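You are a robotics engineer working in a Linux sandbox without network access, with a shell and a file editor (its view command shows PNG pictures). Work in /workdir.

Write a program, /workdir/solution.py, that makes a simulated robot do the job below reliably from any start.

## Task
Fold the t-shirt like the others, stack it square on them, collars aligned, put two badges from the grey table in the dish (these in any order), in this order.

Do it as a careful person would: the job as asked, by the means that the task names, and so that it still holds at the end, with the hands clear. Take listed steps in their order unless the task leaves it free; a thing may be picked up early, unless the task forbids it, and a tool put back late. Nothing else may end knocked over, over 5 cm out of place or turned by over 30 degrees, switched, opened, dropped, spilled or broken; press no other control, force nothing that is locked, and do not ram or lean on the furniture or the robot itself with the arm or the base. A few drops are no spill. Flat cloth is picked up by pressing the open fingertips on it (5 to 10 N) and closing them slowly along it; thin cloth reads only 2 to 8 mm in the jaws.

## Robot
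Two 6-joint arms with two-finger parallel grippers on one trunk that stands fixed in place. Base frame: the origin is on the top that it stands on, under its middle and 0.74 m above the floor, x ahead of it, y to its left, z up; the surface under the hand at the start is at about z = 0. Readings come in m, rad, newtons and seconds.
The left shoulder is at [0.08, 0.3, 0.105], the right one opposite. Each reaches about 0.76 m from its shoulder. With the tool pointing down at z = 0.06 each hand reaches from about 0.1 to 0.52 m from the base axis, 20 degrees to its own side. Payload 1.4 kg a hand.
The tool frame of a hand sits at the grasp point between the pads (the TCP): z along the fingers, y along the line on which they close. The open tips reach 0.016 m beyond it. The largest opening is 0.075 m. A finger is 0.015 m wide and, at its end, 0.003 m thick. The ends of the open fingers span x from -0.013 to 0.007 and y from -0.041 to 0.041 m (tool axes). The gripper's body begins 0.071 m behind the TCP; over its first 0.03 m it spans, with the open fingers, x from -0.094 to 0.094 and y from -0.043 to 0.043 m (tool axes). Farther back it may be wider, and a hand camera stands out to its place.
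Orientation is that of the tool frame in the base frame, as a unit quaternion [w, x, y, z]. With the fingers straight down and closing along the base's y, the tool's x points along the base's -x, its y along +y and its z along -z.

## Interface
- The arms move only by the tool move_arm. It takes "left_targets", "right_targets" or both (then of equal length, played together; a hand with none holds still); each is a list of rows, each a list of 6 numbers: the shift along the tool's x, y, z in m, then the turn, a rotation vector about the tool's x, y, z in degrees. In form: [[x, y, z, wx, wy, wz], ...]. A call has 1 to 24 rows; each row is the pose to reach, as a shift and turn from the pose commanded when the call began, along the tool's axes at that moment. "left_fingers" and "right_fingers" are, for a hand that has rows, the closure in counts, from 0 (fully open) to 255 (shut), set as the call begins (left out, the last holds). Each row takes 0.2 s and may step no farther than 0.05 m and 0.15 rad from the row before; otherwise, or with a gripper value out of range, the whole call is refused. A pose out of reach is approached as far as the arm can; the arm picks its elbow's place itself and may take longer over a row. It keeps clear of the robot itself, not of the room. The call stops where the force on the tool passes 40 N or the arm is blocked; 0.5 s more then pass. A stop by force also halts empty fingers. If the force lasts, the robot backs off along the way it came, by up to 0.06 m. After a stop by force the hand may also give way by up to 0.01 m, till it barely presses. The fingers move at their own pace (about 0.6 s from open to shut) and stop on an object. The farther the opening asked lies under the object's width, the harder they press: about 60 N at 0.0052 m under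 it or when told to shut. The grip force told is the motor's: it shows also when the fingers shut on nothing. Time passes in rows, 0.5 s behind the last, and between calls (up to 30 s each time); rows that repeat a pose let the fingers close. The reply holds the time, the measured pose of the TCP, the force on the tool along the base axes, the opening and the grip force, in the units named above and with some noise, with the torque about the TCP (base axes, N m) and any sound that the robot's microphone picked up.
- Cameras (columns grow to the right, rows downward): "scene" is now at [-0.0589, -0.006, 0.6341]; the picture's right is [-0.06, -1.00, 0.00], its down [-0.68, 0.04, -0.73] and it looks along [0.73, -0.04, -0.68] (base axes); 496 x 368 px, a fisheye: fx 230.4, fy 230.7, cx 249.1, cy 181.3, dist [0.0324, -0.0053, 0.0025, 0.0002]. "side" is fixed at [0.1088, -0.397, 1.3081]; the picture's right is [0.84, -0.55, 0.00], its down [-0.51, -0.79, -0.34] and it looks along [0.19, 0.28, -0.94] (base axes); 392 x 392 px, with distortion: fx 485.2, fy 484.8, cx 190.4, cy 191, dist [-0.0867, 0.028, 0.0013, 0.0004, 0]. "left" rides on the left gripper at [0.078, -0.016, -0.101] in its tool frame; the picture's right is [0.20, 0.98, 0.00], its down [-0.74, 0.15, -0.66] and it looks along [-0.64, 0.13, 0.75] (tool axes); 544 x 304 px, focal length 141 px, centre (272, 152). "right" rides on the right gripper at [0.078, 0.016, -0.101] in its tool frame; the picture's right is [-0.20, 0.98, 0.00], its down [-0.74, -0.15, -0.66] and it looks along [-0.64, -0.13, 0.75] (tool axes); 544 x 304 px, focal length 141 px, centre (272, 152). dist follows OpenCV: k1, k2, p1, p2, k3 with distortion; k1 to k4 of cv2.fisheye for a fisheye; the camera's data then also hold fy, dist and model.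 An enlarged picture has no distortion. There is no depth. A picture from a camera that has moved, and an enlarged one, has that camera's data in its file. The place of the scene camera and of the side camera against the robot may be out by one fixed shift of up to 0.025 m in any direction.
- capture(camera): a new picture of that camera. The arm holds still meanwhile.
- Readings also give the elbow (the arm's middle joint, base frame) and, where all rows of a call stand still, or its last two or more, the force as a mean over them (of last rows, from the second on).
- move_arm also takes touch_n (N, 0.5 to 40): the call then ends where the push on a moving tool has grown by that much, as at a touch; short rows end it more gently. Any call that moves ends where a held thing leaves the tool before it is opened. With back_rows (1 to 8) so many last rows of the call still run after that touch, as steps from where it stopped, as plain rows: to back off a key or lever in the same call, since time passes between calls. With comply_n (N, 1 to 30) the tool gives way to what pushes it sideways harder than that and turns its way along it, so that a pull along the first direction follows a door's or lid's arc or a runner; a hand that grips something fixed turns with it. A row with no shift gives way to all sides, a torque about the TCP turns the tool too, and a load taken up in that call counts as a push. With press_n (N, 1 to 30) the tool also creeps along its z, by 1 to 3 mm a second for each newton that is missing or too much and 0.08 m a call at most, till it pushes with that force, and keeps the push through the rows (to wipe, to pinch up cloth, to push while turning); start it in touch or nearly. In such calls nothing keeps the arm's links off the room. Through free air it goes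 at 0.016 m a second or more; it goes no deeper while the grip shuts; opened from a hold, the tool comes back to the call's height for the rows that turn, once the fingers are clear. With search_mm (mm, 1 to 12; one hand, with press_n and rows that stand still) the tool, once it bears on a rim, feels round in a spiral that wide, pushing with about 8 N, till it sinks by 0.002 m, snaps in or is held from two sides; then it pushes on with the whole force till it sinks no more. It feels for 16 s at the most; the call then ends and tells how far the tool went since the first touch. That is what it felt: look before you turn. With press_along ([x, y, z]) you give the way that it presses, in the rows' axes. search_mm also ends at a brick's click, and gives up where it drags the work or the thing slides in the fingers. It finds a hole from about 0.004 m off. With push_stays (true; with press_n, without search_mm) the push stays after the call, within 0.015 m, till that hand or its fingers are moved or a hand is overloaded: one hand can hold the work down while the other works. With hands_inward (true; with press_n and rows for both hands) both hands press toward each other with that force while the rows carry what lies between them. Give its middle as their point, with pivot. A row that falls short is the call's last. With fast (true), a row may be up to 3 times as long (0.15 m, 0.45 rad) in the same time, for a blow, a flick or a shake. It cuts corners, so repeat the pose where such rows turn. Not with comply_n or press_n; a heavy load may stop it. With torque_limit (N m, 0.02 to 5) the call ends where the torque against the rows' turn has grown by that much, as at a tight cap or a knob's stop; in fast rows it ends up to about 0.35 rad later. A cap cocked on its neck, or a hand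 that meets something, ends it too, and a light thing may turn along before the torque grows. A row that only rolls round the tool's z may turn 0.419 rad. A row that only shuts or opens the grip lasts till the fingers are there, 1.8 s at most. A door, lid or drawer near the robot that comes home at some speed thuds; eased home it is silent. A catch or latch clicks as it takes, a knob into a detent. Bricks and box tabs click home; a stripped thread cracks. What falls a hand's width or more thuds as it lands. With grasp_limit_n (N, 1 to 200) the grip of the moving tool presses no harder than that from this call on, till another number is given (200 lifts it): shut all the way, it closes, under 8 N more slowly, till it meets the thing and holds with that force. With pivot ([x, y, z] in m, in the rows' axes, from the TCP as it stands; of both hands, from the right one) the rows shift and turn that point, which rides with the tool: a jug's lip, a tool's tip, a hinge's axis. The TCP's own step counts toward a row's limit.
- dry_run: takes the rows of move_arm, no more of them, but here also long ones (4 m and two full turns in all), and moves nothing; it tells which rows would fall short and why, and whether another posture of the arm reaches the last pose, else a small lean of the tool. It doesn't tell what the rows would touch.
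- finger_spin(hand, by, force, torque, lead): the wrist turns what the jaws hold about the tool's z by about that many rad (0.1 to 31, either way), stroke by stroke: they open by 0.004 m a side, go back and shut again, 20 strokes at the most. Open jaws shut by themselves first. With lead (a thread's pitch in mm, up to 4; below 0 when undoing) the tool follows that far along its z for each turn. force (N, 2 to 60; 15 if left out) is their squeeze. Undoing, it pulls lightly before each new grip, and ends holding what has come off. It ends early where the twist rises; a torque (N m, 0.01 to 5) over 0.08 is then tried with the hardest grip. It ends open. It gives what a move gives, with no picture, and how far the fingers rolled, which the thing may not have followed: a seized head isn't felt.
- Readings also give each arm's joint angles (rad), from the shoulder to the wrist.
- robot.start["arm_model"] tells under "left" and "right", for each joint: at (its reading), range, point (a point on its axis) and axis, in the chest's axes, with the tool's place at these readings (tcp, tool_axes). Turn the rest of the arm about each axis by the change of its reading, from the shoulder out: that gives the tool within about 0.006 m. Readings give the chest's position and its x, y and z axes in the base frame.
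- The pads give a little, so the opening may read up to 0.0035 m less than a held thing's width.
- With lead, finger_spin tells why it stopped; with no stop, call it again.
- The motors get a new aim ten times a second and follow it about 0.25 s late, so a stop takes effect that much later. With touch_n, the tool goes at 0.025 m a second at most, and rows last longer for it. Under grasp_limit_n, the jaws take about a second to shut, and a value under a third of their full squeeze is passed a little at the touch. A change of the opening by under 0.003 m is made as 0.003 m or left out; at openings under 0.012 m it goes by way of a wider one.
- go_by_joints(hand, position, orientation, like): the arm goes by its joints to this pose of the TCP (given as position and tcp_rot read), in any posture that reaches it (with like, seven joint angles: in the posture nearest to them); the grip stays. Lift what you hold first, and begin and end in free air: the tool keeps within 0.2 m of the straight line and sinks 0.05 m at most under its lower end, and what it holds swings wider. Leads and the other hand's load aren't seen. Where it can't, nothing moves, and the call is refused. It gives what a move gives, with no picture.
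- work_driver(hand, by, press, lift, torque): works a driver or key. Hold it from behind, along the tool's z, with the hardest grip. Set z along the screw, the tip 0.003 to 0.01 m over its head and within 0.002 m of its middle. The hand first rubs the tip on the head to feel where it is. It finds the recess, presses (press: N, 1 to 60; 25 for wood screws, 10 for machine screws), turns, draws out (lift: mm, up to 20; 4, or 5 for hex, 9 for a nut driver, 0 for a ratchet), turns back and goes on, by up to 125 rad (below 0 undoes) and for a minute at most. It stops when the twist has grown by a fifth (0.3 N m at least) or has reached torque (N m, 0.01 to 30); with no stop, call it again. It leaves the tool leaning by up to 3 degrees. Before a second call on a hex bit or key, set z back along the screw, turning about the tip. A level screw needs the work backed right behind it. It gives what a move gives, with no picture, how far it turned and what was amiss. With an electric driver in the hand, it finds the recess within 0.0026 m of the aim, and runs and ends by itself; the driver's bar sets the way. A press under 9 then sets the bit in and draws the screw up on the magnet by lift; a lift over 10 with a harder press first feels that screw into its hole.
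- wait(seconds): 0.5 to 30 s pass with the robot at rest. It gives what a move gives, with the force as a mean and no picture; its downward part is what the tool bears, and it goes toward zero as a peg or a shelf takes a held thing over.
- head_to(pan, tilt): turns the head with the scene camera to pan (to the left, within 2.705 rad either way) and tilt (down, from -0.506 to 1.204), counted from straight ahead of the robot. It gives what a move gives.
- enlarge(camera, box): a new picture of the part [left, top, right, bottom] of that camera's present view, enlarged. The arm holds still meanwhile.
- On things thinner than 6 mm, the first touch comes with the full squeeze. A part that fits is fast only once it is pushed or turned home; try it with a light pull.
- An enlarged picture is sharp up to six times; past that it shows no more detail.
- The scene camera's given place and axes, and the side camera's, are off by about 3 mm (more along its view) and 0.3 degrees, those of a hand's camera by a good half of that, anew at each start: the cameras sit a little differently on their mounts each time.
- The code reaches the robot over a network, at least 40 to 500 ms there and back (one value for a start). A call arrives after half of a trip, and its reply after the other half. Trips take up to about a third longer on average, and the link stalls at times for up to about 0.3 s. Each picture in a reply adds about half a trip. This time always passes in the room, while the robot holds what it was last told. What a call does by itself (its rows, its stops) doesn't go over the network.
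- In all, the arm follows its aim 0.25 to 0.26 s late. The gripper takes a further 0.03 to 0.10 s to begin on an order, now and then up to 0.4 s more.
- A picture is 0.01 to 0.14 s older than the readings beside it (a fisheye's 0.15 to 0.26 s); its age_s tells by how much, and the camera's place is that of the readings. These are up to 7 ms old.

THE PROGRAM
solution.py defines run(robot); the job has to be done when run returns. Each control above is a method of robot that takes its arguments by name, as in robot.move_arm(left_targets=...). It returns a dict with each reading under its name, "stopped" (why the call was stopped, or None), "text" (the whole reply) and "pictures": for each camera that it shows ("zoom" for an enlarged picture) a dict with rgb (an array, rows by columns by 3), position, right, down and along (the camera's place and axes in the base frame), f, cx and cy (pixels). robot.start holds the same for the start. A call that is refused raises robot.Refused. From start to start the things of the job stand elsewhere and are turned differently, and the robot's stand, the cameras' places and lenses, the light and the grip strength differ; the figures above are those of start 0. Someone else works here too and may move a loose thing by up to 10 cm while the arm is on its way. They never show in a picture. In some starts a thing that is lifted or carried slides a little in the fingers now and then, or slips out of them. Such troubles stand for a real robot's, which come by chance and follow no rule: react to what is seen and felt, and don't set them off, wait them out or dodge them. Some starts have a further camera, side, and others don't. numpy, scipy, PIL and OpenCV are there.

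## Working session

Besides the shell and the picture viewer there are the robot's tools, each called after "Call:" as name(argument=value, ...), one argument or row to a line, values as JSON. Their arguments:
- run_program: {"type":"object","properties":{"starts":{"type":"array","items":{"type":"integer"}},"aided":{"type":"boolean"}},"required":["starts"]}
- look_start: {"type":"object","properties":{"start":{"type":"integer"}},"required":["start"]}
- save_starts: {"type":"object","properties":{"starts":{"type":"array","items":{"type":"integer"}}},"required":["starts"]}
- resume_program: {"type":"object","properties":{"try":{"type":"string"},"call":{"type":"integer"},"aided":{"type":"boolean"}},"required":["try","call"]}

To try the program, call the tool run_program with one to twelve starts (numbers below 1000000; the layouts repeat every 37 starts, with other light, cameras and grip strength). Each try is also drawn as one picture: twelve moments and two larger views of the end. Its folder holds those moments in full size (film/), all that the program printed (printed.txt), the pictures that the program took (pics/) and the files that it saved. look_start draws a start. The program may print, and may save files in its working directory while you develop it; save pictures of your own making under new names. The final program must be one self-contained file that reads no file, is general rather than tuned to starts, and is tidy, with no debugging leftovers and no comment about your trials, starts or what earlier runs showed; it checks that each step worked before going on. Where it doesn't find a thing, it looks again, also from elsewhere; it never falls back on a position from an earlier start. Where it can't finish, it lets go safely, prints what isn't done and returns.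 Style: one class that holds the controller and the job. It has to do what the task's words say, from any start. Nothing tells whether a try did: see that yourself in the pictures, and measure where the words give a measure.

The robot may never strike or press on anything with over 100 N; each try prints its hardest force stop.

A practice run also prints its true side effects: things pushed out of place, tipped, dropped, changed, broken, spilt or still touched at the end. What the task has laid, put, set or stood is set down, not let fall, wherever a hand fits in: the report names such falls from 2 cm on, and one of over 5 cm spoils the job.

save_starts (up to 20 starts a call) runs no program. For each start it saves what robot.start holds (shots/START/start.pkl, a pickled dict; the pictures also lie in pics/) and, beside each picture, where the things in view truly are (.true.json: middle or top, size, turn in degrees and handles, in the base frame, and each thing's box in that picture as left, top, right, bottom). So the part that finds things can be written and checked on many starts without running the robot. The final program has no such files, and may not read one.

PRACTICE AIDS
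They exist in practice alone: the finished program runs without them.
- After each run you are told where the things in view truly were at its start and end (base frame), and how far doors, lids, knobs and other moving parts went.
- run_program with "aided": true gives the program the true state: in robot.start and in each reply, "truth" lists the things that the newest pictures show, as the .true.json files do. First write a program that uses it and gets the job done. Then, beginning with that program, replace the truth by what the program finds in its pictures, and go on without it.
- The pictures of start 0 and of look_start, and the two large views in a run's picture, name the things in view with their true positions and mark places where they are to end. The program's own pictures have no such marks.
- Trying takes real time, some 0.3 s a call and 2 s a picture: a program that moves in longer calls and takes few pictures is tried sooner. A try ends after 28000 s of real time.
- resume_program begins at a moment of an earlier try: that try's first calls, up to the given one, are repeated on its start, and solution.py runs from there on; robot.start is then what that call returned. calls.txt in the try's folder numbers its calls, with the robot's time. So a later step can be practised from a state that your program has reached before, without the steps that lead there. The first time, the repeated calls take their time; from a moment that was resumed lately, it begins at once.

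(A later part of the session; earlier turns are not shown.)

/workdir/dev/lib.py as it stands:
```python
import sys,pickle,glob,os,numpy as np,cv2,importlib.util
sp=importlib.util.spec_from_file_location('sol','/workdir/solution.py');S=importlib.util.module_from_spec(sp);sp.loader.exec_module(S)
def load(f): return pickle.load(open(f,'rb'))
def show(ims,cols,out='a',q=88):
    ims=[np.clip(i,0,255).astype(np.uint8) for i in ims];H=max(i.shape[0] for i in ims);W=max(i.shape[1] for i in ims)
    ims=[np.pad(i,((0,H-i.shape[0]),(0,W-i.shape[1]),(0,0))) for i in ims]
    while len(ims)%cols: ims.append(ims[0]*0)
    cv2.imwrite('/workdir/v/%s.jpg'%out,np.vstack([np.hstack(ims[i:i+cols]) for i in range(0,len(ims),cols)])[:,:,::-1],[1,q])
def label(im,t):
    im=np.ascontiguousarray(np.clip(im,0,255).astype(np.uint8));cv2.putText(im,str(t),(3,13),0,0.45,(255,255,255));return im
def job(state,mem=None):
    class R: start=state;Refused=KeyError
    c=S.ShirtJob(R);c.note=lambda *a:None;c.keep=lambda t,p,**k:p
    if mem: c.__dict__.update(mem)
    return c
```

```bash
cd /workdir; tail -n 14 src/a_head.py; head -n 34 src/b_motion.py; cat src/c_vision.py src/d_things.py src/dev_tail.py src/x4.py src/x5.py
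```

```text
    return np.r_[in_frame(pose, other), wrap(other[2] - pose[2])]


def corner_near(points, spot, outward, radius=0.08):
    """Of the points round a spot, or else of the nearest, the one that lies farthest in a direction."""
    away = np.linalg.norm(points - spot[:2], axis=1)
    near = points[away < max(radius, away.min() + 0.02)]
    return near[np.argmax(near @ outward[:2])]


def hold_at(points, corner):
    """Where to pinch a corner of cloth: (x, y, direction in which the fingers close)."""
    spot = points[np.linalg.norm(points - corner, axis=1) < 0.036].mean(0)
    return np.r_[spot, bearing(corner - spot) + np.pi / 2]

class ShirtJob:
    """Controller and job. A step that fails raises RuntimeError, and is then tried afresh."""

    def __init__(self, robot):
        self.robot = robot
        self.state = dict(robot.start)
        self.mirror = 1
        self.camera_shift = np.zeros(3)
        self.overview = None
        self.table_far = self.table_left = self.table_right = None
        self.middle = 0.0           # y of the line along which the shirt is laid out
        self.pile = None            # (x, y, yaw) of the pile as last seen
        self.pile_home = None       # where the pile lay before it was moved
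        self.dish_home = None       # where the dish stood before it was moved
        self.dish_yaw = 0.0         # followed from look to look, as the dish's two ends are alike
        self.cloth_middle = None    # of the shirt as last seen
        self.stacked = False
        self.pile_by_print = None   # the pile's pose, told from the print of the shirt that was stacked on it

    # ---------------------------------------------------------------- readings and kinematics

    def call(self, control, **arguments):
        try:
            reply = getattr(self.robot, control)(**arguments)
        except self.robot.Refused as refusal:
            raise RuntimeError(f"{control} was refused: {refusal}") from refusal
        self.state.update(reply)
        return reply

    def real(self, hand):
        return hand if self.mirror > 0 else OTHER[hand]

    def flip(self):

    def calibrate(self):
        """Find the head camera's shift from the bolt holes in the arms' foot plates."""
        pictures, pixels, places = [], [], []
        for side in (1, -1):
            place = np.array([PLATE_HOLES[0], side * PLATE_HOLES[1], 0.0])
            picture = self.close_up(rectangle(place, 0, 0.14, 0.14))
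            grey = cv2.GaussianBlur(cv2.cvtColor(picture["rgb"], cv2.COLOR_RGB2GRAY), (0, 0), 1.5)
            bright = grey > np.mean(np.percentile(grey, [15, 60]))
            _, _, stats, centres = cv2.connectedComponentsWithStats(bright.astype(np.uint8))
            holes = [centre for (_, _, width, height, area), centre in zip(stats, centres)
                     if 40 < area < 500 and area > 0.6 * width * height and 0.6 < width / height < 1.6]
            if len(holes) == 4:
                pictures.append(picture)
                pixels.append(np.mean(holes, axis=0) + 0.5)
                places.append(place)

        def misfit(shift):
            errors = [project(picture, place - shift) - pixel for picture, pixel, place in zip(pictures, pixels, places)]
            return np.concatenate([*errors, 100 * shift])

        self.camera_shift = self.camera_shift + optimize.least_squares(misfit, np.zeros(3)).x

    def find_table(self, pictures):
        """The table's far edge and its two ends, from pictures in which the arms hide different parts."""
        maps = [sample(picture, level(0)) for picture in pictures]
        masks = colours(pictures[0], level(0))
        ignored = morph(masks["cloth"] | masks["blue"], cv2.MORPH_DILATE, 0.02)
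        rows, span = np.nonzero(MAP_X > 0.44)[0][::-1], np.abs(MAP_Y) < 0.35
        strength = edge_strength(maps[0][rows][:, span], ignored[rows][:, span])
        first = np.argmax(strength > min(0.07, 0.6 * strength.max()))
        self.table_far = MAP_X[rows[first + np.argmax(strength[first:first + 8])]]
        span = (MAP_X > -0.04) & (MAP_X < self.table_far)
        strength = np.mean([edge_strength(rgb[span].swapaxes(0, 1), ignored[span].T) for rgb in maps], axis=0)
        strength = np.sqrt(strength * (np.abs(MAP_Y) > 0.32))
        apart = int(TABLE_LENGTH / CELL)
        near = ndimage.maximum_filter1d(strength, 15)
        left = np.argmax(near[:-apart] + near[apart:] + 0.3 * (strength[:-apart] + strength[apart:]))
        self.table_left, self.table_right = MAP_Y[left], MAP_Y[left + apart]

    def find_pile(self, masks, camera, near=None):
        """The pile's (x, y, yaw), with the yaw pointing from the collar to the fold."""
        cloth = solid(masks["cloth"], 0.004) & (GRID[..., 0] < self.table_far + 0.08)
        depth = cv2.distanceTransform(cloth.astype(np.uint8), cv2.DIST_L2, 5) * CELL
        if near is not None:
            depth[np.linalg.norm(GRID - near[:2], axis=-1) > 0.15] = 0
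        seeds = []
        while depth.max() > 0.05 and len(seeds) < 16:
            peak = GRID[np.unravel_index(np.argmax(depth), depth.shape)]
            seeds += seeds_at(camera, peak, PILE)
            depth[np.linalg.norm(GRID - peak, axis=-1) < 0.1] = 0
        if not seeds:
            raise RuntimeError("the pile was not found")
        pose = fit_box(cloth, camera, PILE, seeds)[0]
        top = seen_on_table(camera, rectangle(pose, pose[2], 0.9 * PILE[0], 0.9 * PILE[1]) + PILE[2] * Z)
        marks = masks["print"] & filled(top)
        towards_fold = GRID[marks].mean(0) - top.mean(0)[:2] if marks.any() else np.zeros(2)
        fits = [fit_box(cloth, camera, PILE, [pose + [0, 0, quarter * np.pi / 2]]) for quarter in range(4)]
        return max(fits, key=lambda fit: fit[1] + 10 * towards_fold @ heading(fit[0][2])[:2])

    def find_boxes(self, mask, camera, size):
        """Poses of the things of this size and colour on the table, the clearest first."""
        far, right, _ = seen_on_table(camera, np.array([self.table_far - 0.008, self.table_right + 0.008, size[2]]))
        within = (GRID[..., 0] < far) & (GRID[..., 1] < 0.25) & (GRID[..., 1] > right)
        found = []
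        for blob in blobs(morph(mask & within, cv2.MORPH_CLOSE, 0.06 * size[0] + 0.002)):
            blob = filled(GRID[blob])
            if 0.5 < blob.sum() * CELL ** 2 / (size[0] * size[1]) < 3.5:
                found.append(fit_box(blob, camera, size, seeds_at(camera, GRID[blob].mean(0), size)))
        return [pose for pose, quality in sorted(found, key=lambda fit: -fit[1]) if quality > 0.6
                and pose[0] < self.table_far and pose[1] > self.table_right]

    def survey(self):
        """Calibrate, find the table and the pile, and choose the planning frame."""
        self.call("head_to", pan=0.0, tilt=HEAD_TILT)
        self.mirror = 1
        self.park(FRONT, FRONT)
        self.scene()
        self.calibrate()
        pictures = [self.keep('survey', self.scene())]
        for stance in ((ACROSS, FRONT), (FRONT, ACROSS)):
            self.park(*stance)
            pictures.append(self.keep('survey', self.scene()))
        self.find_table(pictures)
        masks = united([colours(picture, level(0)) for picture in pictures])
        pile, quality = self.find_pile(masks, pictures[0]["position"])
        self.note('survey', self.camera_shift, self.table_far, self.table_left, self.table_right, pile, quality)
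        if pile[1] < 0:
            self.mirror = -self.mirror
            self.table_left, self.table_right = -self.table_right, -self.table_left
        self.pile = pile * [1, self.mirror, self.mirror]
        self.middle = max(float(np.clip(self.pile[1] - 0.38, -0.05, -0.02)), self.table_right + 0.41)
        self.look_at_pile(anew=True)

    def look_at_pile(self, anew=False):
        """Measure the pile near where it is thought to be."""
        views = []
        for left in [BEHIND if self.pile[1] > 0.38 else FRONT] + [ACROSS] * int(self.pile[1] > 0.33):
            self.park(left if left != BEHIND or self.table_left > 0.67 else FRONT)
            picture = self.keep('pile', self.close_up(rectangle(self.pile, 0, 0.42, 0.42) + 0.04 * Z))
            views.append(colours(picture, level(0 if self.pile_by_print is None else PILE[2] + PACKAGE_HEIGHT)))
        masks, camera = united(views), picture["position"]
        if anew:
            pose, quality = self.find_pile(masks, camera, self.pile)
        elif self.pile_by_print is not None:
            pose, quality = compose(print_pose(masks, filled(rectangle(self.pile, 0, 0.36, 0.36))), self.pile_by_print), 1.0
        else:
            size = (*PILE[:2], PILE[2] + PACKAGE_HEIGHT * self.stacked)
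            shifts = [np.r_[reach * heading(angle)[:2], 0] for reach in (0.03, 0.08) for angle in np.arange(5) * 1.26]
            pose, quality = fit_box(solid(masks["cloth"], 0.004), camera, size, [self.pile + shift for shift in shifts])
        self.note('pile seen', pose, quality, self.slabs())
        if quality < 0.3:
            raise RuntimeError("the pile was not seen clearly")
        self.pile = np.array([*pose[:2], wrap(pose[2])])
        return self.pile

    # ---------------------------------------------------------------- the dish and the badges

    def look_at_things(self):
        """Poses of the dish and of the badges on the table, and how many badges lie in the dish."""
        red = blue = np.zeros(GRID.shape[:2], bool)
        region = rectangle([0.29, self.table_right / 2 + 0.11], 0, 0.66, 0.26 - self.table_right)
        for right in (ASIDE, FRONT, ACROSS, BEHIND):
            self.park(FRONT, right)
            picture = self.keep('things', self.close_up(region))
            masks, camera = colours(picture, level(0)), picture["position"]
            red, blue = red | masks["red"], blue | masks["blue"]
            dishes = self.find_boxes(blue, camera, DISH)
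            if dishes:
                self.dish_yaw = dishes[0][2] = self.dish_yaw + wrap(2 * (dishes[0][2] - self.dish_yaw)) / 2
                within = box_shadow(camera, dishes[0], DISH, -0.006)
                badges = self.find_boxes(red & ~within, camera, BADGE)
                marked = morph(red & within, cv2.MORPH_CLOSE, 0.012).sum() * CELL ** 2 / (BADGE[0] * BADGE[1])
                placed = int(marked > 0.4) + int(marked > 1.45)
                self.note('things', dishes[0], [b.round(3).tolist() for b in badges], marked, self.things())
                if len(badges) + placed >= 2:
                    return dishes[0], [self.look_at_badge(badge) for badge in badges], placed
        raise RuntimeError("the dish and the two badges were not all found")

    def look_at_badge(self, badge):
        """The badge's pose from a closer picture, if that shows it."""
        picture = self.close_up(rectangle(badge, 0, 0.2, 0.2))
        found = self.find_boxes(colours(picture, level(0))["red"], picture["position"], BADGE)
        return next((pose for pose in found if distance(pose, badge) < 0.015), badge)

    def plan_carry(self, thing, goals, holds, others):
        """The right hand's poses to take a thing and to set it down at one of the goals, and its opening.

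        A hold is (x, y, closing direction, opening, cost) in the thing's own frame. The fingers keep off the
        other things' (pose, size).
        """
        choices = []
        for goal, (*hold, opening, cost) in itertools.product(goals, holds):
            grips = [compose(place, np.array(hold)) for place in (thing, goal)]
            fingers = on_table(grips[0], [[opening / 2 + 0.004, 0], [-opening / 2 - 0.004, 0]])
            room = min([box_distance(pose, size, fingers).min() for pose, size in others], default=1.0)
            for turn, tilt in itertools.product((0, np.pi), np.arange(-5, 6) * 0.125):
                poses = [(at_height(grip, TIPS), about(Z, grip[2] + turn - np.pi / 2) @ about(Y, tilt) @ DOWN)
                         for grip in grips]
                (first, first_margin), (last, last_margin) = (self.joints("right", *pose) for pose in poses)
                raised = min(self.joints("right", point + 0.04 * Z, rotation)[1] for point, rotation in poses)
                twist = wrap(goal[2] - thing[2]) - (last[0] - first[0]) - (first[5] - last[5])
                if (min(first_margin, last_margin, raised) > 0.08 and abs(twist) < 2
                        and all(self.off_base("right", *pose) for pose in poses)):
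                    strain = abs(tilt) + 0.05 * (abs(first[5]) + abs(last[5]))
                    choices.append((cost + strain + 100 * max(0.018 - room, 0), *poses, opening))
        for _, take, put, opening in sorted(choices, key=lambda choice: choice[0])[:12]:
            if self.feasible({"right": self.route("right", take) + self.low_way(take, put, 0.04) + [put]}):
                return take, put, opening
        raise RuntimeError("the hand cannot reach the thing and its place")

    def low_way(self, take, put, lift):
        """Poses round the right arm's base that keep a carried thing level, a little above the table."""
        ends = [np.r_[distance(point, self.base("right")), self.azimuth("right", point), point[2] + lift]
                for point, _ in (take, put)]
        rolls = [self.joints("right", *pose)[0] @ [1, 0, 0, 0, 0, -1] for pose in (take, put)]
        turn = Rotation.from_matrix(put[1] @ take[1].T).as_rotvec()[2]
        turn += 2 * np.pi * np.round((rolls[1] - rolls[0] - turn) / (2 * np.pi))
        return [(self.polar("right", *ends[0] + (ends[1] - ends[0]) * share), about(Z, turn * share) @ take[1])
                for share in np.linspace(0, 1, 5)]

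    def carry(self, take, put, opening, widths, floor=0.0):
        """Take a thing whose width lies between these two, and set it down; whether all went well."""
        dish = widths[0] < 0.01
        rise = 0.006 * dish - 0.003 * (not dish)
        self.travel({"right": self.shifted("right", 0.05 * Z, take)}, opening=opening, height=0.1)
        done = self.lower("right", self.shifted("right", rise * Z, take))
        if done:
            self.stay(["right"], 1, opening=0.0)
            self.note('took', self.info('right'))
            done = widths[0] < self.gap("right") < widths[1]
        if done:
            rise = self.position("right")[2] - TIPS
            try:
                self.move({"right": self.low_way(take, put, rise + (0.028 if dish else 0.04))}, speed=0.15)
                self.keep('carried', self.close_up(rectangle(put[0], 0, 0.3, 0.3)))
            except RuntimeError as error:
                self.note(error)
                done = False
            done = done and self.gap("right") > widths[0]
            self.lower("right", self.shifted("right", (rise + floor) * Z, put) if done else
                       self.reachable("right", at_height(self.position("right"), TIPS + rise), self.rotation("right")))
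            self.note('put', self.info('right'))
        self.stay(["right"], 1, opening=min(self.gap("right") + (0.025 if dish else 0.01), FULL_OPENING))
        self.move({"right": [self.shifted("right", 0.07 * Z)]}, speed=0.15)
        return done

    def carry_dish(self, dish, goal, badges):
        if self.dish_home is None:
            self.dish_home = dish
        holds = [(*(DISH[side % 2] / 2 - 0.005) * heading(side * np.pi / 2)[:2], side * np.pi / 2, 0.04, 0.15 * (1 - side % 2))
                 for side in range(4)]
        if self.carry(*self.plan_carry(dish, [goal], holds, [(badge, BADGE) for badge in badges]), (0.0003, 0.015)):
            self.dish_yaw = goal[2]

    def carry_badge(self, badge, goals, dish, badges, floor=0.0):
        holds = [(0, 0, np.pi / 2, FULL_OPENING, 0.0), (0, 0, 0.0, FULL_OPENING, 0.6)]
        holds += [(along, 0, np.pi / 2, 0.054, 0.2 + 10 * abs(along)) for along in (0, 0.012, -0.012)]
        others = [(dish, DISH)] + [(other, BADGE) for other in badges if other is not badge]
        self.carry(*self.plan_carry(badge, goals, holds, others), (0.025, 0.066), floor)

    def set_aside(self, badge, dish, badges, berth):
        """Move a badge to a free place, off the dish's berth too; False if it lies at the best one already."""
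        others = [(other, 0.065) for other in badges if other is not badge]
        spot = self.free_place(badge, BADGE, others + [(dish, 0.09), (berth, 0.09)])
        if distance(spot, badge) < 0.025:
            return False
        self.carry_badge(badge, [np.r_[spot, yaw] for yaw in (0, np.pi)], dish, badges)
        return True

    def free_place(self, thing, size, others):
        """The nearest spot beside the work area where a thing is clear of the others' (place, radius)."""
        spots = GRID[::3, ::3].reshape(-1, 2)
        x, y = spots.T
        radius = np.linalg.norm(spots - self.base("right")[:2], axis=1)
        free = (radius > 0.21) & (radius < 0.45) & (x > 0.0) & (x < self.table_far - 0.05)
        free &= y > self.table_right + 0.035 + 0.05 * size[0]
        for place, reach in others:
            free &= np.linalg.norm(spots - place[:2], axis=1) > reach + size[0] / 2
        intrusion = np.maximum(y + size[0] / 2 + 0.01 - (self.middle - WORK_WIDTH / 2), 0)
        return spots[np.argmin(np.where(free, np.linalg.norm(spots - thing[:2], axis=1) + 10 * intrusion, np.inf))]

    def in_the_way(self, thing, size):
        corners = rectangle(thing, thing[2], *size[:2])
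        return corners[:, 1].max() > self.middle - WORK_WIDTH / 2 + 0.02 and corners[:, 0].max() > 0.11

    def clear_table(self):
        """Set the dish and the badges aside where they are in the shirt's way."""
        for _ in range(9):
            dish, badges, _ = self.look_at_things()
            berth = self.free_place(np.array([0.2, dish[1]]), DISH, [])
            crowded = self.in_the_way(dish, DISH) and distance(dish, berth) > 0.03
            movers = [badge for badge in badges
                      if (distance(badge, berth) < 0.11 if crowded else self.in_the_way(badge, BADGE))]
            if not any(self.set_aside(badge, dish, badges, berth if crowded else dish) for badge in movers):
                if not crowded:
                    return
                self.carry_dish(dish, np.r_[berth, dish[2] - wrap(4 * dish[2]) / 4], badges)
        raise RuntimeError("the table could not be cleared")

    def return_dish(self):
        """Put the dish back where it stood."""
        for _ in range(6):
            dish, badges, _ = self.look_at_things()
            home = self.dish_home
            if home is None or distance(dish, home) < 0.02 and abs(wrap(dish[2] - home[2])) < 0.2:
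                self.dish_home = None
                return
            if not any(self.set_aside(badge, dish, badges, home) for badge in badges if distance(badge, home) < 0.1):
                self.carry_dish(dish, home, badges)
        raise RuntimeError("the dish did not get back to its place")

    def put_badges(self):
        """Set the badges in the dish, side by side."""
        for _ in range(8):
            dish, badges, placed = self.look_at_things()
            if not badges:
                return
            spot = dish[:2] + (-0.024 if placed else 0.024) * heading(dish[2])[:2]
            goals = [np.r_[spot, dish[2] + yaw] for yaw in (np.pi / 2, -np.pi / 2)]
            self.carry_badge(badges[0], goals, dish, badges, floor=0.006)
        raise RuntimeError("the badges did not get into the dish")

import time, pickle
class Dev(ShirtJob):
    def __init__(self,robot):
        super().__init__(robot);self.t0=time.time();self.n=0
        if 'left_position' not in self.state: self.call('wait',seconds=0.5)
        self.calls=0
    def call(self,control,**a):
        self.calls=getattr(self,'calls',0)+1
        return super().call(control,**a)
    def note(self,*a):
        a=[np.round(x,3).tolist() if isinstance(x,(np.ndarray,float,np.floating)) else x for x in a]
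        with open('log.txt','a') as f: print('[%5.0f|%5.0f|%3d]'%(self.state['time_s'],time.time()-self.t0,self.calls),*a,file=f)
    def info(self,h):
        s=self.state;r=self.real(h)
        return '%s p%s f%s gap%.4f'%(h[0],self.position(h).round(3).tolist(),s[r+'_force'],s[r+'_finger_gap'])
    def true(self,name): return [t for t in self.state.get('truth',[]) if t['name']==name]
    def memory(self): return {k:v for k,v in self.__dict__.items() if k not in('robot','state','t0','n','calls')}
    def keep(self,tag,pic,**extra):
        self.n+=1
        cv2.imwrite('k%02d_%s.jpg'%(self.n,tag),pic['rgb'][:,:,::-1],[1,92])
        pickle.dump((dict(pic),{k:v for k,v in self.state.items() if k!='pictures'},self.memory(),extra),open('k%02d_%s.pkl'%(self.n,tag),'wb'))
        return pic
    def side(self):
        try: self.keep('side',self.placed(self.call('capture',camera='side')['pictures']['side'],0))
        except RuntimeError: pass
    def slabs(self):
        T=sorted(self.true('folded yellow t-shirt'),key=lambda t:t['centre'][2]);m=self.mirror
        return [(t['centre'][0],m*t['centre'][1],round(m*float(wrap(np.radians(t['yaw']-90))),2)) for t in T]
    def shirt(self):
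        T=self.true('yellow t-shirt')
        return T and (np.array(T[0]['own_corners']+[T[0]['neck']])*[1,self.mirror,1]).round(2).tolist()
    def things(self):
        m=self.mirror
        return [(t['name'][0],t['centre'][0],m*t['centre'][1],t['centre'][2],round(m*float(wrap(np.radians(t['yaw']))),2)) for t in self.true('dish')+self.true('badge')]
def run(robot):
    c=Dev(robot);c.rounds=13;c.tries=1
    c.work();c.note("done",c.things(),c.slabs(),c.shirt());c.side()
def run(robot):
    c=Dev(robot);c.survey()
    try:
        c.attempt(c.make_room)
        c.clear_table()
        P=GRID[c.look_at_shirt()["cloth"]]
        if P[:,1].max()>0.1: c.attempt(c.draw_out,P)
        pk=filled(rectangle([0.36,c.middle+0.01],0,0.23,0.2))
        c.note('FETCH')
        c.attempt(c.shift_pile,np.array([0.39,np.clip(GRID[pk][:,1].max()+0.14,0.24,0.3),-0.08]),[0.028,0.045,0.3],morph(pk,cv2.MORPH_DILATE,0.015))
        c.note('RETURN')
        c.attempt(c.return_pile)
    except RuntimeError as e: c.note('failed',e)
    c.return_dish()
```

```bash
cd /workdir; cat src/f_cloth.py src/g_unfold.py
```

```text
    # ---------------------------------------------------------------- handling cloth

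    def look_at_shirt(self, z=0.004):
        self.park()
        return self.see_shirt(z)

    def see_shirt(self, z):
        """Map masks of the shirt and of its print at this height, and how strongly creases shade it."""
        picture = self.keep('shirt', self.close_up(rectangle([0.35, self.middle + 0.03], 0, 0.58, 0.76)))
        masks = colours(picture, level(z))
        camera = picture["position"] - z * Z
        cloth = masks["cloth"] & ~box_shadow(camera, self.pile, (*PILE[:2], PILE[2] - z), PILE_MARGIN)
        parts = blobs(solid(cloth & (GRID[..., 0] < self.table_far + 0.03), 0.004))
        if not parts or area(parts[0]) < 0.008:
            raise RuntimeError("the shirt was not found")
        shade = np.log(sample(picture, level(z))[..., :2].sum(-1) + 5)
        relief = cv2.GaussianBlur(shade, (0, 0), 2) - cv2.GaussianBlur(shade, (0, 0), 8)
        inner = signed_depth(parts[0])
        self.cloth_middle = GRID[parts[0]].mean(0)
        return {**{name: mask & parts[0] for name, mask in masks.items()}, "cloth": parts[0],
                "creases": relief[inner > min(0.05, inner.max() / 2)].std()}

    def pinch(self, grips, opening=0.04):
        """Press the open fingertips on the cloth and close them; after a miss, harder and farther in."""
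        self.travel({hand: self.shifted(hand, 0.05 * Z, pose) for hand, pose in grips.items()},
                    opening=opening, height=0.12)
        for push in 6, 10, 13:
            self.move({hand: [pose] for hand, pose in grips.items()}, speed=0.15)
            self.stay(grips, 5, press_n=push)
            self.stay(grips, 1, opening=0.0)
            self.note('pinch', *[self.info(hand) for hand in grips])
            grips = {hand: self.shifted(hand, 0.007 * unit(at_height(self.cloth_middle - pose[0][:2], 0)), pose)
                     for hand, pose in grips.items() if not 0.0012 < self.gap(hand) < 0.02}
            if not grips:
                return
            self.move({hand: [self.shifted(hand, 0.03 * Z, pose)] for hand, pose in grips.items()}, opening=opening)
        raise RuntimeError("the fingers caught no cloth")

    def holds(self, hand):
        return 0.0004 < self.gap(hand) < 0.02

    def check_hold(self, hands=HANDS):
        if not all(self.holds(hand) for hand in hands):
            raise RuntimeError("the cloth slipped out of the fingers")

    def release(self, hands=HANDS, back=0.0):
        """Let go and draw the fingers out of the cloth: straight up, or apart where the arms would meet."""
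        self.stay(hands, 1, opening=max(0.028, *map(self.gap, hands)))
        out = {hand: self.shifted(hand, -back * self.rotation(hand)[:, 2] + 0.005 * Z) for hand in hands}
        for aside in 0.0, 0.04:
            paths = {hand: [pose, self.shifted(hand, 0.07 * Z + SIDE[hand] * aside * Y, pose)] for hand, pose in out.items()}
            if self.clear(paths):
                break
        with contextlib.suppress(RuntimeError):
            self.move(paths, speed=0.24)

    def corner_grips(self, middle, yaw, width, leans, forward=0.0):
        """Poses of both hands astride the two ends of an edge that lies across the yaw.

        The hands lean in from the sides to keep clear of each other, and may be tipped forward.
        """
        along, across = heading(yaw), heading(yaw + np.pi / 2)
        tip = about(across, -forward)
        return {hand: self.gripping(hand, middle + SIDE[hand] * width / 2 * across, tip @ along,
                                    tip @ (-SIDE[hand] * np.sin(lean) * across - np.cos(lean) * Z),
                                    SIDE[hand] * across - 0.3 * along) for hand, lean in zip(HANDS, leans)}

    def carry_cloth(self, poses, speed=0.15):
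        """Move both hands through pairs of poses, and check that they still hold the cloth."""
        self.move({hand: [pair[hand] for pair in poses] for hand in HANDS}, speed)
        self.check_hold()

    @staticmethod
    def measure_folded(mask):
        """Middle, yaw, length and width of a folded shirt that lies roughly along x."""
        points = GRID[mask]
        best = None
        for yaw in np.arange(-0.4, 0.4, 0.01):
            axes = about(Z, yaw)[:2, :2]
            low, high = np.percentile(points @ axes, [1, 99], axis=0)
            if best is None or np.prod(high - low) < np.prod(best[2]):
                best = at_height(axes @ (low + high) / 2, 0), yaw, high - low
        return best[0], best[1], *(best[2] / 0.98)

    # ---------------------------------------------------------------- unfolding

    def table_grip(self, hand, hold, least_tilt=0.0, roll=0.0):
        """The pose that best pinches cloth at a hold (x, y, closing direction), with the fingertips level."""
        point = np.array([min(hold[0], self.table_far - 0.018), hold[1], TIPS])
        rolls, tilts = np.reshape(np.meshgrid(np.arange(-1.9, 1.95, 0.1), np.arange(least_tilt, 0.75, 0.06)), (2, -1))
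        yaws = self.azimuth(hand, point) + rolls
        rotations = about(Z, yaws) @ about(Y, -tilts) @ DOWN
        margins = np.minimum(*(self.joints(hand, point + lift * Z, rotations)[1] for lift in (0, 0.05)))
        costs = tilts ** 2 + 0.7 * np.cos(yaws - hold[2]) ** 2 + 0.15 * (rolls - roll) ** 2
        for rotation in rotations[margins > 0.07][np.argsort(costs[margins > 0.07])]:
            if (self.off_base(hand, point, rotation) and self.wall_gap(hand, point, rotation) > 0.005
                    and not self.touches_pile(point, rotation)):
                return point - at_height(0.008 * rotation[:, 2], 0), rotation
        raise RuntimeError("the cloth lies out of the hand's reach")

    def approach(self, grips):
        return {hand: self.route(hand, grip, height=0.12) for hand, grip in grips.items()}

    def hem_line(self):
        """How near the robot the hem is laid, for the collar to stay on the table."""
        return float(np.clip(self.table_far - 0.42, 0.115, 0.155))

    def lay_ends(self, width, final):
        """Where the hands end when they lay down cloth that they hold this far apart."""
        edge = rectangle(self.pile, self.pile[2], *PILE[:2])[:, 1].min() - PILE_MARGIN
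        left = self.middle + width / 2
        if not final:
            left = min(max(left, 0.09), edge - 0.04)
        nearest = self.hem_line()
        radius = nearest + 0.01 + 0.01 * (not final)
        ends = {}
        for hand, y in zip(HANDS, (left, left - width)):
            aside = min(abs(y - self.base(hand)[1]), radius)
            ends[hand] = np.array([max(0.06 + np.sqrt(radius ** 2 - aside ** 2), nearest), y, 0.0])
        if final:
            ends["left"][0] = ends["right"][0] = max(end[0] for end in ends.values())
        ends["right"] = ends["left"] + width * unit(ends["right"] - ends["left"])
        return ends

    def over_end(self, hand, end, z, yaws):
        """The pose at this height on the slope down which a hand lays cloth; with yaws, the hands keep these."""
        ahead = np.interp(z, [0.04, 0.05, 0.11, 0.38, 0.47], [0.0, 0.05, 0.145, 0.41, 0.43])
        point = np.array([min(end[0] + ahead, 0.6), end[1], z])
        low_pitch = np.interp(distance(point, self.base(hand)), [0.12, 0.2], [-0.1, 0.4])
        pitch = np.interp(z, [0.05, 0.11, 0.38], [low_pitch, 0.5, 0.9])
        roll = (yaws[hand] - self.azimuth(hand, point) if yaws else
                SIDE[hand] * np.interp(z, [0.04, 0.05, 0.11, 0.38], [0.7, 0.5, 0.2, 0.0]))
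        for twist in sorted(np.arange(-10, 11) * 0.1, key=abs):
            pose = self.aimed(hand, point, pitch, 0.0, roll + twist)
            if self.off_base(hand, *pose):
                break
        return pose

    def hanging(self, ends, yaws):
        """The poses in which the hands hold the cloth up before they lay it down."""
        points = {hand: end + [0.46 - (ends["left"][0] + ends["right"][0]) / 2, 0, 0.49] for hand, end in ends.items()}
        return {hand: self.aimed(hand, point, 0.9, 0.0, yaws[hand] - self.azimuth(hand, point) if yaws else 0.0)
                for hand, point in points.items()}

    def kept_yaws(self, grips):
        """The hands' yaws that leave the corners untwisted once the line between them lies across the table."""
        turn = wrap(np.pi / 2 - bearing(grips["left"][0] - grips["right"][0]))
        return {hand: SIDE[hand] * np.clip(SIDE[hand] * (self.azimuth(hand, point) + self.wrist_angles(hand, point, rotation)[2]
                                                         + turn), -1.7, -0.35) for hand, (point, rotation) in grips.items()}

    def lift_paths(self, grips, ends, yaws):
        """From two grips on the table up to where the cloth hangs between the hands."""
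        stations = []
        for poses in grips, self.hanging(ends, yaws):
            left, right = (poses[hand][0] for hand in HANDS)
            stations.append(np.r_[(left + right) / 2, wrap(bearing(left - right) - np.pi / 2), distance(left, right),
                                  np.ravel([self.wrist_angles(hand, *poses[hand]) for hand in HANDS])])
        paths = {hand: [self.shifted(hand, 0.07 * Z, grips[hand])] for hand in HANDS}
        for share, z in ((0.15, 0.2), (0.4, 0.33), (0.7, 0.43), (1.0, 0.49)):
            x, y, _, turn, width, *angles = stations[0] + (stations[1] - stations[0]) * share
            for hand, wrist in zip(HANDS, (angles[:3], angles[3:])):
                point = np.array([x, y, z]) + SIDE[hand] * width / 2 * heading(turn + np.pi / 2)
                paths[hand].append(self.aimed(hand, point, *wrist))
        return paths

    def plan_lay(self, left, right, final):
        """Grips by which the hands can take the cloth at these holds and lift it; None if they cannot."""
        turn = wrap(np.pi / 2 - bearing(left - right))
        if abs(turn) > 2.0 or distance(left, right) < 0.15:
            return None
        ends = self.lay_ends(max(distance(left, right), HEM_SPAN * final), final)
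        rolls = [np.clip(-SIDE[hand] * np.pi / 2 - turn - self.azimuth(hand, hold), -1.9, 1.9) if final else -0.6 * turn
                 for hand, hold in zip(HANDS, (left, right))]
        for tilts in (0.0, 0.0), (0.6, 0.0), (0.0, 0.6), (0.6, 0.6):
            try:
                grips = {hand: self.table_grip(hand, *choice) for hand, *choice in zip(HANDS, (left, right), tilts, rolls)}
            except RuntimeError:
                continue
            lifts = self.lift_paths(grips, ends, final and self.kept_yaws(grips))
            if self.feasible({hand: path + lifts[hand] for hand, path in self.approach(grips).items()}):
                return grips
            self.note('no', tilts, self.state['text'][-200:])
        return None

    def sag(self):
        """How far the upper edge of the cloth sags between the hands."""
        left, right = (point + 0.012 * rotation[:, 2] for point, rotation in map(self.pose, HANDS))
        drops = np.arange(-0.05, 0.3, 0.003)
        points = np.linspace(left, right, 100) - drops[:, None, None] * Z
        picture = self.keep('hang', self.close_up(np.r_[points[0], points[-1] - 0.15 * Z]))
        parts = blobs(morph(colours(picture, points)["cloth"], cv2.MORPH_OPEN, 0.004))
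        if not parts:
            raise RuntimeError("no cloth hangs between the hands")
        return max(float(np.percentile(drops[np.argmax(parts[0][:, 25:75], axis=0)], 90)), 0.0)

    def lay(self, grips, final):
        """Lift the cloth by two grips, draw it taut and lay it down toward the robot; where the hands end."""
        self.pinch(grips)
        width, yaws = max(distance(*map(self.position, HANDS)), HEM_SPAN * final), final and self.kept_yaws(grips)
        self.note('yaws', yaws, [self.wrist_angles(hand, *grips[hand]).round(2).tolist() for hand in HANDS])
        self.move(self.lift_paths({hand: self.pose(hand) for hand in HANDS}, self.lay_ends(width, final), yaws), speed=0.24)
        for _ in range(4):
            self.check_hold()
            sag = self.sag()
            taut = min(width + 0.65 * sag, 0.295 if final else 0.45)
            self.note('sag', width, sag, taut)
            if taut < width + 0.02 - 0.012 * final:
                break
            width = taut
            self.carry_cloth([self.hanging(self.lay_ends(width, final), yaws)])
        ends = self.lay_ends(width, final)
        for _ in range(8):
            path = [{hand: self.over_end(hand, ends[hand], z, yaws) for hand in HANDS} for z in (0.47, 0.38, 0.11, 0.05, 0.032)]
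            if self.feasible({hand: [pair[hand] for pair in path] for hand in HANDS}):
                break
            self.note('no end', self.state['text'][-200:])
            ends = {hand: end + 0.012 * X for hand, end in ends.items()}
        self.carry_cloth(path, speed=0.2)
        self.note('laid', self.info('left'), self.info('right'))
        self.release()
        return list(ends.values())

    def draw_out(self, points):
        """Lift the cloth by the corner that stands out most and lay it down as a rope; where that corner lies."""
        reach = np.linalg.norm(points - self.base("right")[:2], axis=1)
        room = box_distance(self.pile, PILE, points)
        scores = np.linalg.norm(points - points.mean(0), axis=1) - 0.6 * points[:, 1]
        scores -= (room < 0.06) | (points[:, 0] > self.table_far)
        hand = "right" if np.any(reach < 0.58) else "left"
        if hand == "right":
            scores -= (reach > 0.61) | (reach < 0.17)
        self.pinch({hand: self.table_grip(hand, hold_at(points, points[np.argmax(scores)]))})
        if hand == "left":
            self.let_go()
            return []
        far = np.array([min(0.46, self.table_far - 0.03), self.middle + 0.17, 0.0])
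        end = np.array([0.26, self.middle - 0.25, 0.0])
        self.move({hand: [self.shifted(hand, 0.15 * Z), self.aimed(hand, at_height((self.position(hand) + far) / 2, 0.42), 0.8),
                          self.aimed(hand, far + 0.48 * Z, 1.0), self.aimed(hand, far + 0.1 * (end - far) + 0.39 * Z, 0.9),
                          self.aimed(hand, far + 0.85 * (end - far) + 0.08 * Z, 0.4),
                          self.aimed(hand, end + 0.04 * Z, 0.3)]}, speed=0.24)
        self.check_hold([hand])
        self.release([hand])
        return [end]

    def let_go(self):
        """After a mishap: lower whatever cloth hangs from the hands to the table, open them and take them away."""
        hanging = [hand for hand in HANDS if self.holds(hand) and self.position(hand)[2] > 0.12]
        others = [hand for hand in HANDS if hand not in hanging]
        if others:
            with contextlib.suppress(RuntimeError):
                self.release(others)
                self.travel({hand: self.waiting(hand, FRONT) for hand in others})
        if hanging:
            width = min(distance(*map(self.position, HANDS)), 0.3) if len(hanging) == 2 else 0.1
            with contextlib.suppress(RuntimeError):
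                self.travel({hand: self.aimed(hand, [0.28, self.middle + SIDE[hand] * width / 2, 0.06], 0.6)
                             for hand in hanging}, speed=0.2, height=0.25)
            self.release(hanging)
        for hand in HANDS:
            with contextlib.suppress(RuntimeError):
                self.unlock(hand)

    @staticmethod
    def holds_by_hem(points, pose, length, face_up):
        """Choices of holds (left, right, kind) on a shirt whose hem lies at a pose, the best first.

        The hem is to end near with the print down. The next three choices leave the print up and the hem where
        the hands take it so with ease; the others turn a shirt that lies the wrong way.
        """
        local = in_frame(pose, points)
        rim = local[(local[:, 0] < 0.02) & (np.abs(local[:, 1]) < length / 2 + 0.02)]
        hem, corners, sleeves = [], [], []
        for side in (-1, 1) if face_up else (1, -1):
            across = side * (np.max(side * rim[:, 1], initial=length / 2 - 0.02) - 0.012)
            edge = np.min(local[np.abs(local[:, 1] - across) < 0.005, 0], initial=0.03)
            hem.append(np.r_[on_table(pose, [edge + 0.009, across]), pose[2]])
            corners.append(hold_at(points, corner_near(points, hem[-1], hem[-1][:2] - points.mean(0))))
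            sleeves.append(hold_at(points, points[np.argmax(local @ [0.5, side] - (local[:, 0] < 0.7 * local[:, 0].max()))]))
        flanks = [(sleeves[0], corners[0], "flank"), (corners[1], sleeves[1], "flank")] * int(abs(wrap(pose[2])) < 0.8)
        return [(*hem, "hem"), (corners[0], sleeves[0], "side"), (sleeves[1], corners[1], "side"), (*sleeves, "sleeves"),
                *flanks, (*hem[::-1], "hem")]

    @staticmethod
    def holds_by_tips(points, ends):
        """Choices of holds on cloth that was just laid down: the newer held corner and the tip farthest away."""
        middle = points.mean(0) if len(ends) == 1 else np.mean(ends, axis=0)[:2]
        choices = []
        for end in ends[::-1]:
            corner = corner_near(points, end, end[:2] - middle)
            if len(ends) == 1:
                tip = points[np.argmax(np.linalg.norm(points - corner, axis=1))]
            else:
                tip = points[np.argmax(np.abs((points - middle) @ heading(bearing(ends[0] - ends[1]) + np.pi / 2)[:2]))]
            old, new = hold_at(points, corner), hold_at(points, tip)
            choices += [(old, new, "new right"), (new, old, "new left")][::1 if corner[1] > tip[1] else -1]
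        return choices

    def flat_pose(self, shirt):
        """The pose of a shirt that lies spread with its collar far, and how much of its hem is turned back; or None."""
        pose = centre_line(shirt, self.table_far)
        along, across = np.moveaxis(in_frame(pose, GRID), -1, 0)
        middle = shirt & (np.abs(across) < 0.12)
        turned = np.percentile(along[middle], 0.5) if middle.any() else 1.0
        core = (along > turned + 0.025) & (along < 0.385) & (GRID[..., 0] < self.table_far - 0.01)
        core &= np.abs(across) < np.interp(along, [0.3, 0.385], [0.135, 0.08])
        spread = morph(shirt_shape(pose), cv2.MORPH_DILATE, 0.025)
        self.note('flat?', pose, turned, turned < 0.3 and shirt[core].mean(), area(shirt & ~spread))
        if turned < 0.07 and core.any() and shirt[core].mean() > 0.985 and area(shirt & ~spread) < 0.002:
            return pose, turned
        return None

    def next_holds(self, view, flat, ends, laid):
        """Choices of holds for the next lay, from what shows of the shirt and how it was laid last."""
        points, face_up = GRID[view["cloth"]], area(view["stripes"]) > 0.0005
        hem = find_hem(view["cloth"], ends)
        choices = []
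        if flat:
            choices = self.holds_by_hem(points, compose(flat[0], flat[1] * X), 2 * HALF_SHIRT[0, 1], face_up)[1:-1]
        elif laid[-1:] == ["hem"] and area(view["cloth"]) > 0.1 and not (hem and hem[0][0] < self.table_far - 0.02):
            choices = self.holds_by_hem(points, np.r_[np.mean(ends, axis=0)[:2], 0], HEM_SPAN, face_up)[1:-1]
        elif hem:
            covered = abs(wrap(hem[0][2] - np.pi)) < 0.8 and area(view["print"]) < 0.0005
            choices = self.holds_by_hem(points, *hem, face_up or covered)
        choices = [choice for choice in choices if laid[-3:] != 3 * [choice[2]] and laid[-1:] != ["failed " + choice[2]]]
        if ends and not (len(laid) > 4 and all(kind.startswith("new") for kind in laid[-5:])):
            choices += self.holds_by_tips(points, ends)
        return choices

    def unfold(self):
        """Lay the shirt down by ever better corners, till it lies flat and face down with its hem near; its pose."""
        ends, laid = [], []
        for _ in range(self.rounds):
            view = self.look_at_shirt()
            flat, leeway = laid[-1:] == ["hem"] and self.flat_pose(view["cloth"]), max(laid.count("hem") - 2, 0)
            self.note('seen', area(view["cloth"]), area(view["print"]), area(view["stripes"]), view["creases"])
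            if flat and area(view["print"]) < 0.0008:
                pose, turned = flat
                placed = abs(pose[2]) < 0.2 and abs(pose[1] - self.middle) < 0.05 and pose[0] < min(0.21, self.table_far - 0.345)
                if placed and view["creases"] < 0.04 + 0.008 * leeway and turned < 0.035 + 0.01 * leeway:
                    return pose
            try:
                for left, right, kind in self.next_holds(view, flat, ends, laid):
                    grips = self.plan_lay(left, right, kind == "hem")
                    self.note('pair', left, right, kind, grips is not None, self.calls)
                    if grips:
                        ends = self.lay(grips, kind == "hem")[::-1 if kind == "new left" else 1]
                        break
                else:
                    kind = "rope"
                    ends = self.draw_out(GRID[view["cloth"]])
            except RuntimeError as error:
                self.note('trouble', error)
                self.let_go()
                ends, kind = [], "failed " + kind
            laid.append(kind)
        raise RuntimeError("the shirt could not be laid flat")
```

```bash
cd /workdir; for s in 1 26 13; do echo "== $s"; grep -v -E "things|took|put |'shirt" runs/050_start$s/log.txt | cut -c1-250 | head -50; done; cat dev/pv.py
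```

```text
== 1
[   12|   15| 12] survey [0.007, 0.008, -0.017] 0.548 0.834 -0.36 [0.291, 0.643, 5.819] 0.975
[   22|   23| 17] pile seen [0.291, 0.643, -0.461] 1.0 []
[   31|   30| 21] pile seen [0.291, 0.642, -0.464] 1.0 []
[   96|   86| 61] stop r p[0.272, -0.208, 0.06] f[-1.3, 0.0, -1.1] gap0.0000
[   96|   86| 61] the arm stopped: stopped in row 5 (right hand): the held thing left the tool; the commanded pose is now the measured one
[  143|  195| 89] pinch r p[0.406, 0.131, 0.023] f[-4.0, -3.2, 2.8] gap0.0017
[  155|  247| 94] FETCH
[  163|  255| 99] pile seen [0.291, 0.643, -0.465] 1.0 []
[  163|  264|100] push 46 10 [0.125, -0.162, 1.32] 5.103 [[-0.39, -0.01], [0.1, 0.0]]
[  192|  285|109] pile seen [0.336, 0.404, 0.909] 1.0 []
[  192|  286|110] push 47 3 [-0.019, -0.077, -0.48] 3.861 [[0.1, 0.0], [0.1, 0.0]]
[  201|  292|113] stop l p[0.266, 0.511, 0.057] f[-1.6, -3.0, 0.3] gap0.0750
[  201|  292|113] touched l p[0.266, 0.511, 0.057] f[-1.6, -3.0, 0.3] gap0.0750
[  202|  293|114] stop l p[0.266, 0.511, 0.056] f[-2.0, 1.2, 3.2] gap0.0750
[  202|  293|114] touched l p[0.266, 0.511, 0.056] f[-2.0, 1.2, 3.2] gap0.0750
[  204|  295|115] FAIL shift_pile the fingers came down on the pile
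[  219|  306|125] pile seen [0.338, 0.403, 0.914] 1.0 []
[  219|  316|126] push 47 3 [-0.019, -0.077, -0.48] 3.916 [[0.1, 0.0], [0.1, 0.0]]
[  234|  321|129] stop l p[0.267, 0.509, 0.057] f[-3.9, -2.3, 1.9] gap0.0750
[  234|  321|129] touched l p[0.267, 0.509, 0.057] f[-3.9, -2.3, 1.9] gap0.0750
[  235|  323|130] stop l p[0.267, 0.508, 0.056] f[-2.2, -2.7, 0.4] gap0.0750
[  235|  323|130] touched l p[0.267, 0.508, 0.056] f[-2.2, -2.7, 0.4] gap0.0750
[  236|  324|131] FAIL shift_pile the fingers came down on the pile
[  251|  336|141] pile seen [0.339, 0.401, 0.919] 0.95 []
[  251|  347|142] push 47 3 [-0.019, -0.077, -0.48] 4.004 [[0.1, 0.0], [0.1, 0.0]]
[  266|  352|145] stop l p[0.267, 0.506, 0.057] f[-2.8, -1.7, 0.9] gap0.0750
[  266|  352|145] touched l p[0.267, 0.506, 0.057] f[-2.8, -1.7, 0.9] gap0.0750
[  268|  354|146] stop l p[0.267, 0.506, 0.057] f[-3.0, -2.4, 1.1] gap0.0750
[  268|  354|146] touched l p[0.267, 0.506, 0.057] f[-3.0, -2.4, 1.1] gap0.0750
[  269|  355|147] FAIL shift_pile the fingers came down on the pile
[  276|  360|152] failed the fingers came down on the pile
== 26
[    9|   14| 12] survey [-0.003, 0.01, -0.015] 0.65 0.356 -0.838 [0.252, -0.576, 3.358] 0.975
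[   18|   22| 17] pile seen [0.253, 0.576, 2.93] 0.975 []
[   26|   29| 21] pile seen [0.254, 0.575, 2.931] 0.975 []
[   97|  162| 75] pinch r p[0.165, 0.164, 0.024] f[-1.5, 5.3, 3.7] gap0.0025
[  108|  237| 80] FETCH
[  115|  246| 85] pile seen [0.254, 0.576, 2.929] 0.975 []
[  115|  258| 86] push 35 7 [-0.137, 0.071, -0.96] 5.447 [[0.1, 0.0], [0.0, 0.0]]
[  143|  276| 95] pile seen [0.385, 0.477, 2.089] 0.775 []
[  143|  276| 96] push 23 5 [0.041, 0.11, -0.72] 5.161 [[-0.34, -0.01], [0.1, 0.0]]
[  161|  291|105] pile seen [0.267, 0.449, 1.518] 0.875 []
[  161|  291|106] push 5 1 [0.04, -0.002, -0.08] 3.759 [[0.1, 0.0], [0.1, 0.0]]
[  178|  303|115] pile seen [0.27, 0.497, 1.451] 0.85 []
[  178|  304|116] push 47 12 [-0.165, -0.167, -1.56] 3.287 [[0.1, 0.0], [0.1, 0.0]]
[  186|  309|119] stop l p[0.154, 0.553, 0.04] f[-2.2, 2.8, 0.6] gap0.0750
[  186|  309|119] touched l p[0.154, 0.553, 0.04] f[-2.2, 2.8, 0.6] gap0.0750
[  188|  311|120] stop l p[0.175, 0.557, 0.04] f[0.0, -3.0, 3.6] gap0.0750
[  188|  311|120] FAIL shift_pile the arm stopped: stopped in row 4 (right hand): the force on the tool passed its limit at 40 N (the readings are from after the stop); the commanded pose is now the measured one
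[  200|  322|130] pile seen [0.29, 0.5, 1.432] 0.85 []
[  200|  333|131] push 23 0 [0.001, 0.02, -0.12] 3.386 [[0.1, 0.0], [0.1, 0.0]]
[  223|  348|140] pile seen [0.273, 0.501, 1.355] 0.825 []
[  223|  349|141] push 47 11 [-0.145, -0.165, -1.44] 2.268 [[0.1, 0.0], [0.1, 0.0]]
[  231|  354|144] stop l p[0.163, 0.568, 0.04] f[-1.3, 2.6, 1.9] gap0.0750
[  231|  354|144] touched l p[0.163, 0.568, 0.04] f[-1.3, 2.6, 1.9] gap0.0750
[  232|  356|145] stop l p[0.189, 0.57, 0.039] f[-2.4, 1.5, 4.7] gap0.0750
[  232|  356|145] FAIL shift_pile the arm stopped: stopped in row 4 (right hand): the force on the tool passed its limit at 40 N (the readings are from after the stop); the commanded pose is now the measured one
[  245|  367|155] pile seen [0.295, 0.5, 1.317] 0.8 []
[  245|  377|156] push 15 0 [0.0, 0.02, -0.02] 3.446 [[0.1, 0.0], [0.1, 0.0]]
[  267|  389|165] pile seen [0.286, 0.509, 1.308] 0.775 []
[  267|  389|166] push 47 11 [-0.145, -0.165, -1.44] 2.708 [[0.1, 0.0], [0.1, 0.0]]
[  275|  397|169] stop l p[0.182, 0.582, 0.04] f[-1.1, 3.3, 0.4] gap0.0750
[  275|  397|169] touched l p[0.182, 0.582, 0.04] f[-1.1, 3.3, 0.4] gap0.0750
[  277|  399|170] stop l p[0.181, 0.581, 0.04] f[-0.8, 3.2, 0.5] gap0.0750
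[  277|  399|170] touched l p[0.181, 0.581, 0.04] f[-0.8, 3.2, 0.5] gap0.0750
[  278|  400|171] FAIL shift_pile the fingers came down on the pile
[  283|  403|176] failed the fingers came down on the pile
== 13
[   10|   13| 12] survey [0.004, 0.009, -0.019] 0.546 0.834 -0.36 [0.379, 0.612, 0.047] 0.875
[   18|   21| 17] pile seen [0.381, 0.612, 0.034] 1.0 []
[   26|   28| 21] pile seen [0.381, 0.612, 0.034] 1.0 []
[  102|  179| 75] pinch r p[0.371, 0.149, 0.023] f[-0.8, -2.2, 4.3] gap0.0038
[  113|  239| 80] FETCH
[  120|  247| 85] pile seen [0.381, 0.612, 0.034] 1.0 []
[  120|  258| 86] push 37 14 [-0.0, -0.3, 0.0] 3.924 [[-0.34, -0.27], [0.1, 0.0]]
[  138|  269| 90] stop l p[0.401, 0.508, 0.039] f[2.9, 2.6, 3.4] gap0.0749
[  138|  269| 90] FAIL shift_pile the arm stopped: stopped in row 15 (left hand): the force on the tool passed its limit at 40 N (the readings are from after the stop); the commanded pose is now the measured one
[  150|  279|100] pile seen [0.424, 0.391, 0.27] 0.65 []
[  150|  288|101] push 19 3 [0.01, 0.079, -0.256] 3.364 [[0.1, 0.0], [0.1, 0.0]]
[  174|  302|110] pile seen [0.418, 0.463, -0.0] 0.95 []
[  174|  303|111] push 39 6 [-0.01, -0.14, -0.14] 2.857 [[-0.09, -0.12], [0.1, 0.0]]
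[  183|  310|115] stop l p[0.444, 0.493, 0.04] f[1.2, 1.9, 3.5] gap0.0749
[  183|  310|115] FAIL shift_pile the arm stopped: stopped in row 9 (left hand): the force on the tool passed its limit at 40 N (the readings are from after the stop); the commanded pose is now the measured one
[  195|  319|125] pile seen [0.426, 0.392, 0.037] 0.9 []
[  195|  329|126] push 41 3 [-0.006, -0.08, -0.16] 3.647 [[0.0, 0.0], [0.1, 0.0]]
[  215|  344|133] pile seen [0.42, 0.304, -0.148] 0.925 [(0.415, 0.317, -0.12), (0.408, 0.31, -0.19), (0.416, 0.3, -0.17)]
[  215|  345|134] push 26 0 [-0.02, -0.0, 0.02] 2.671 [[-0.29, 0.04], [-0.15, 0.02]]
[  225|  353|141] pile seen [0.401, 0.312, -0.155] 0.95 [(0.398, 0.324, -0.14), (0.391, 0.315, -0.23), (0.394, 0.308, -0.21)]
[  225|  353|141] RETURN
[  225|  354|142] pile seen [0.401, 0.311, -0.172] 0.975 [(0.398, 0.324, -0.14), (0.391, 0.315, -0.23), (0.394, 0.308, -0.21)]
[  225|  364|143] push 16 8 [-0.032, 0.176, 0.36] 3.372 [[0.1, 0.0], [0.1, 0.0]]
[  251|  382|152] pile seen [0.397, 0.483, 0.143] 1.0 []
[  251|  383|153] push 13 5 [0.0, 0.12, 0.0] 2.09 [[0.1, 0.0], [0.1, 0.0]]
[  268|  397|162] pile seen [0.38, 0.59, 0.084] 1.0 []
# pv.py run start:callindex... : pile pictures with the fitted box and the truth
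from lib import *
ims=[]
for a in sys.argv[2:]:
    s,k=a.split(':');fs=sorted(glob.glob('/workdir/runs/%s_start%s/k*_pile.pkl'%(sys.argv[1],s)),key=lambda f:int(os.path.basename(f)[1:].split('_')[0]))
    f=fs[int(k)];pic,st,mem,_=load(f);im=np.ascontiguousarray(pic['rgb']).copy();c=job(st,mem)
    for z in (0,0.062):
        q=S.project(pic,S.rectangle(c.pile,c.pile[2],0.228,0.195)+z*S.Z);cv2.polylines(im,[q.astype(np.int32)],True,(255,0,0),1)
    ims.append(label(cv2.resize(im,None,fx=420/im.shape[0],fy=420/im.shape[0]),a+' '+os.path.basename(f)[:3]))
show(ims,4,'a')
```

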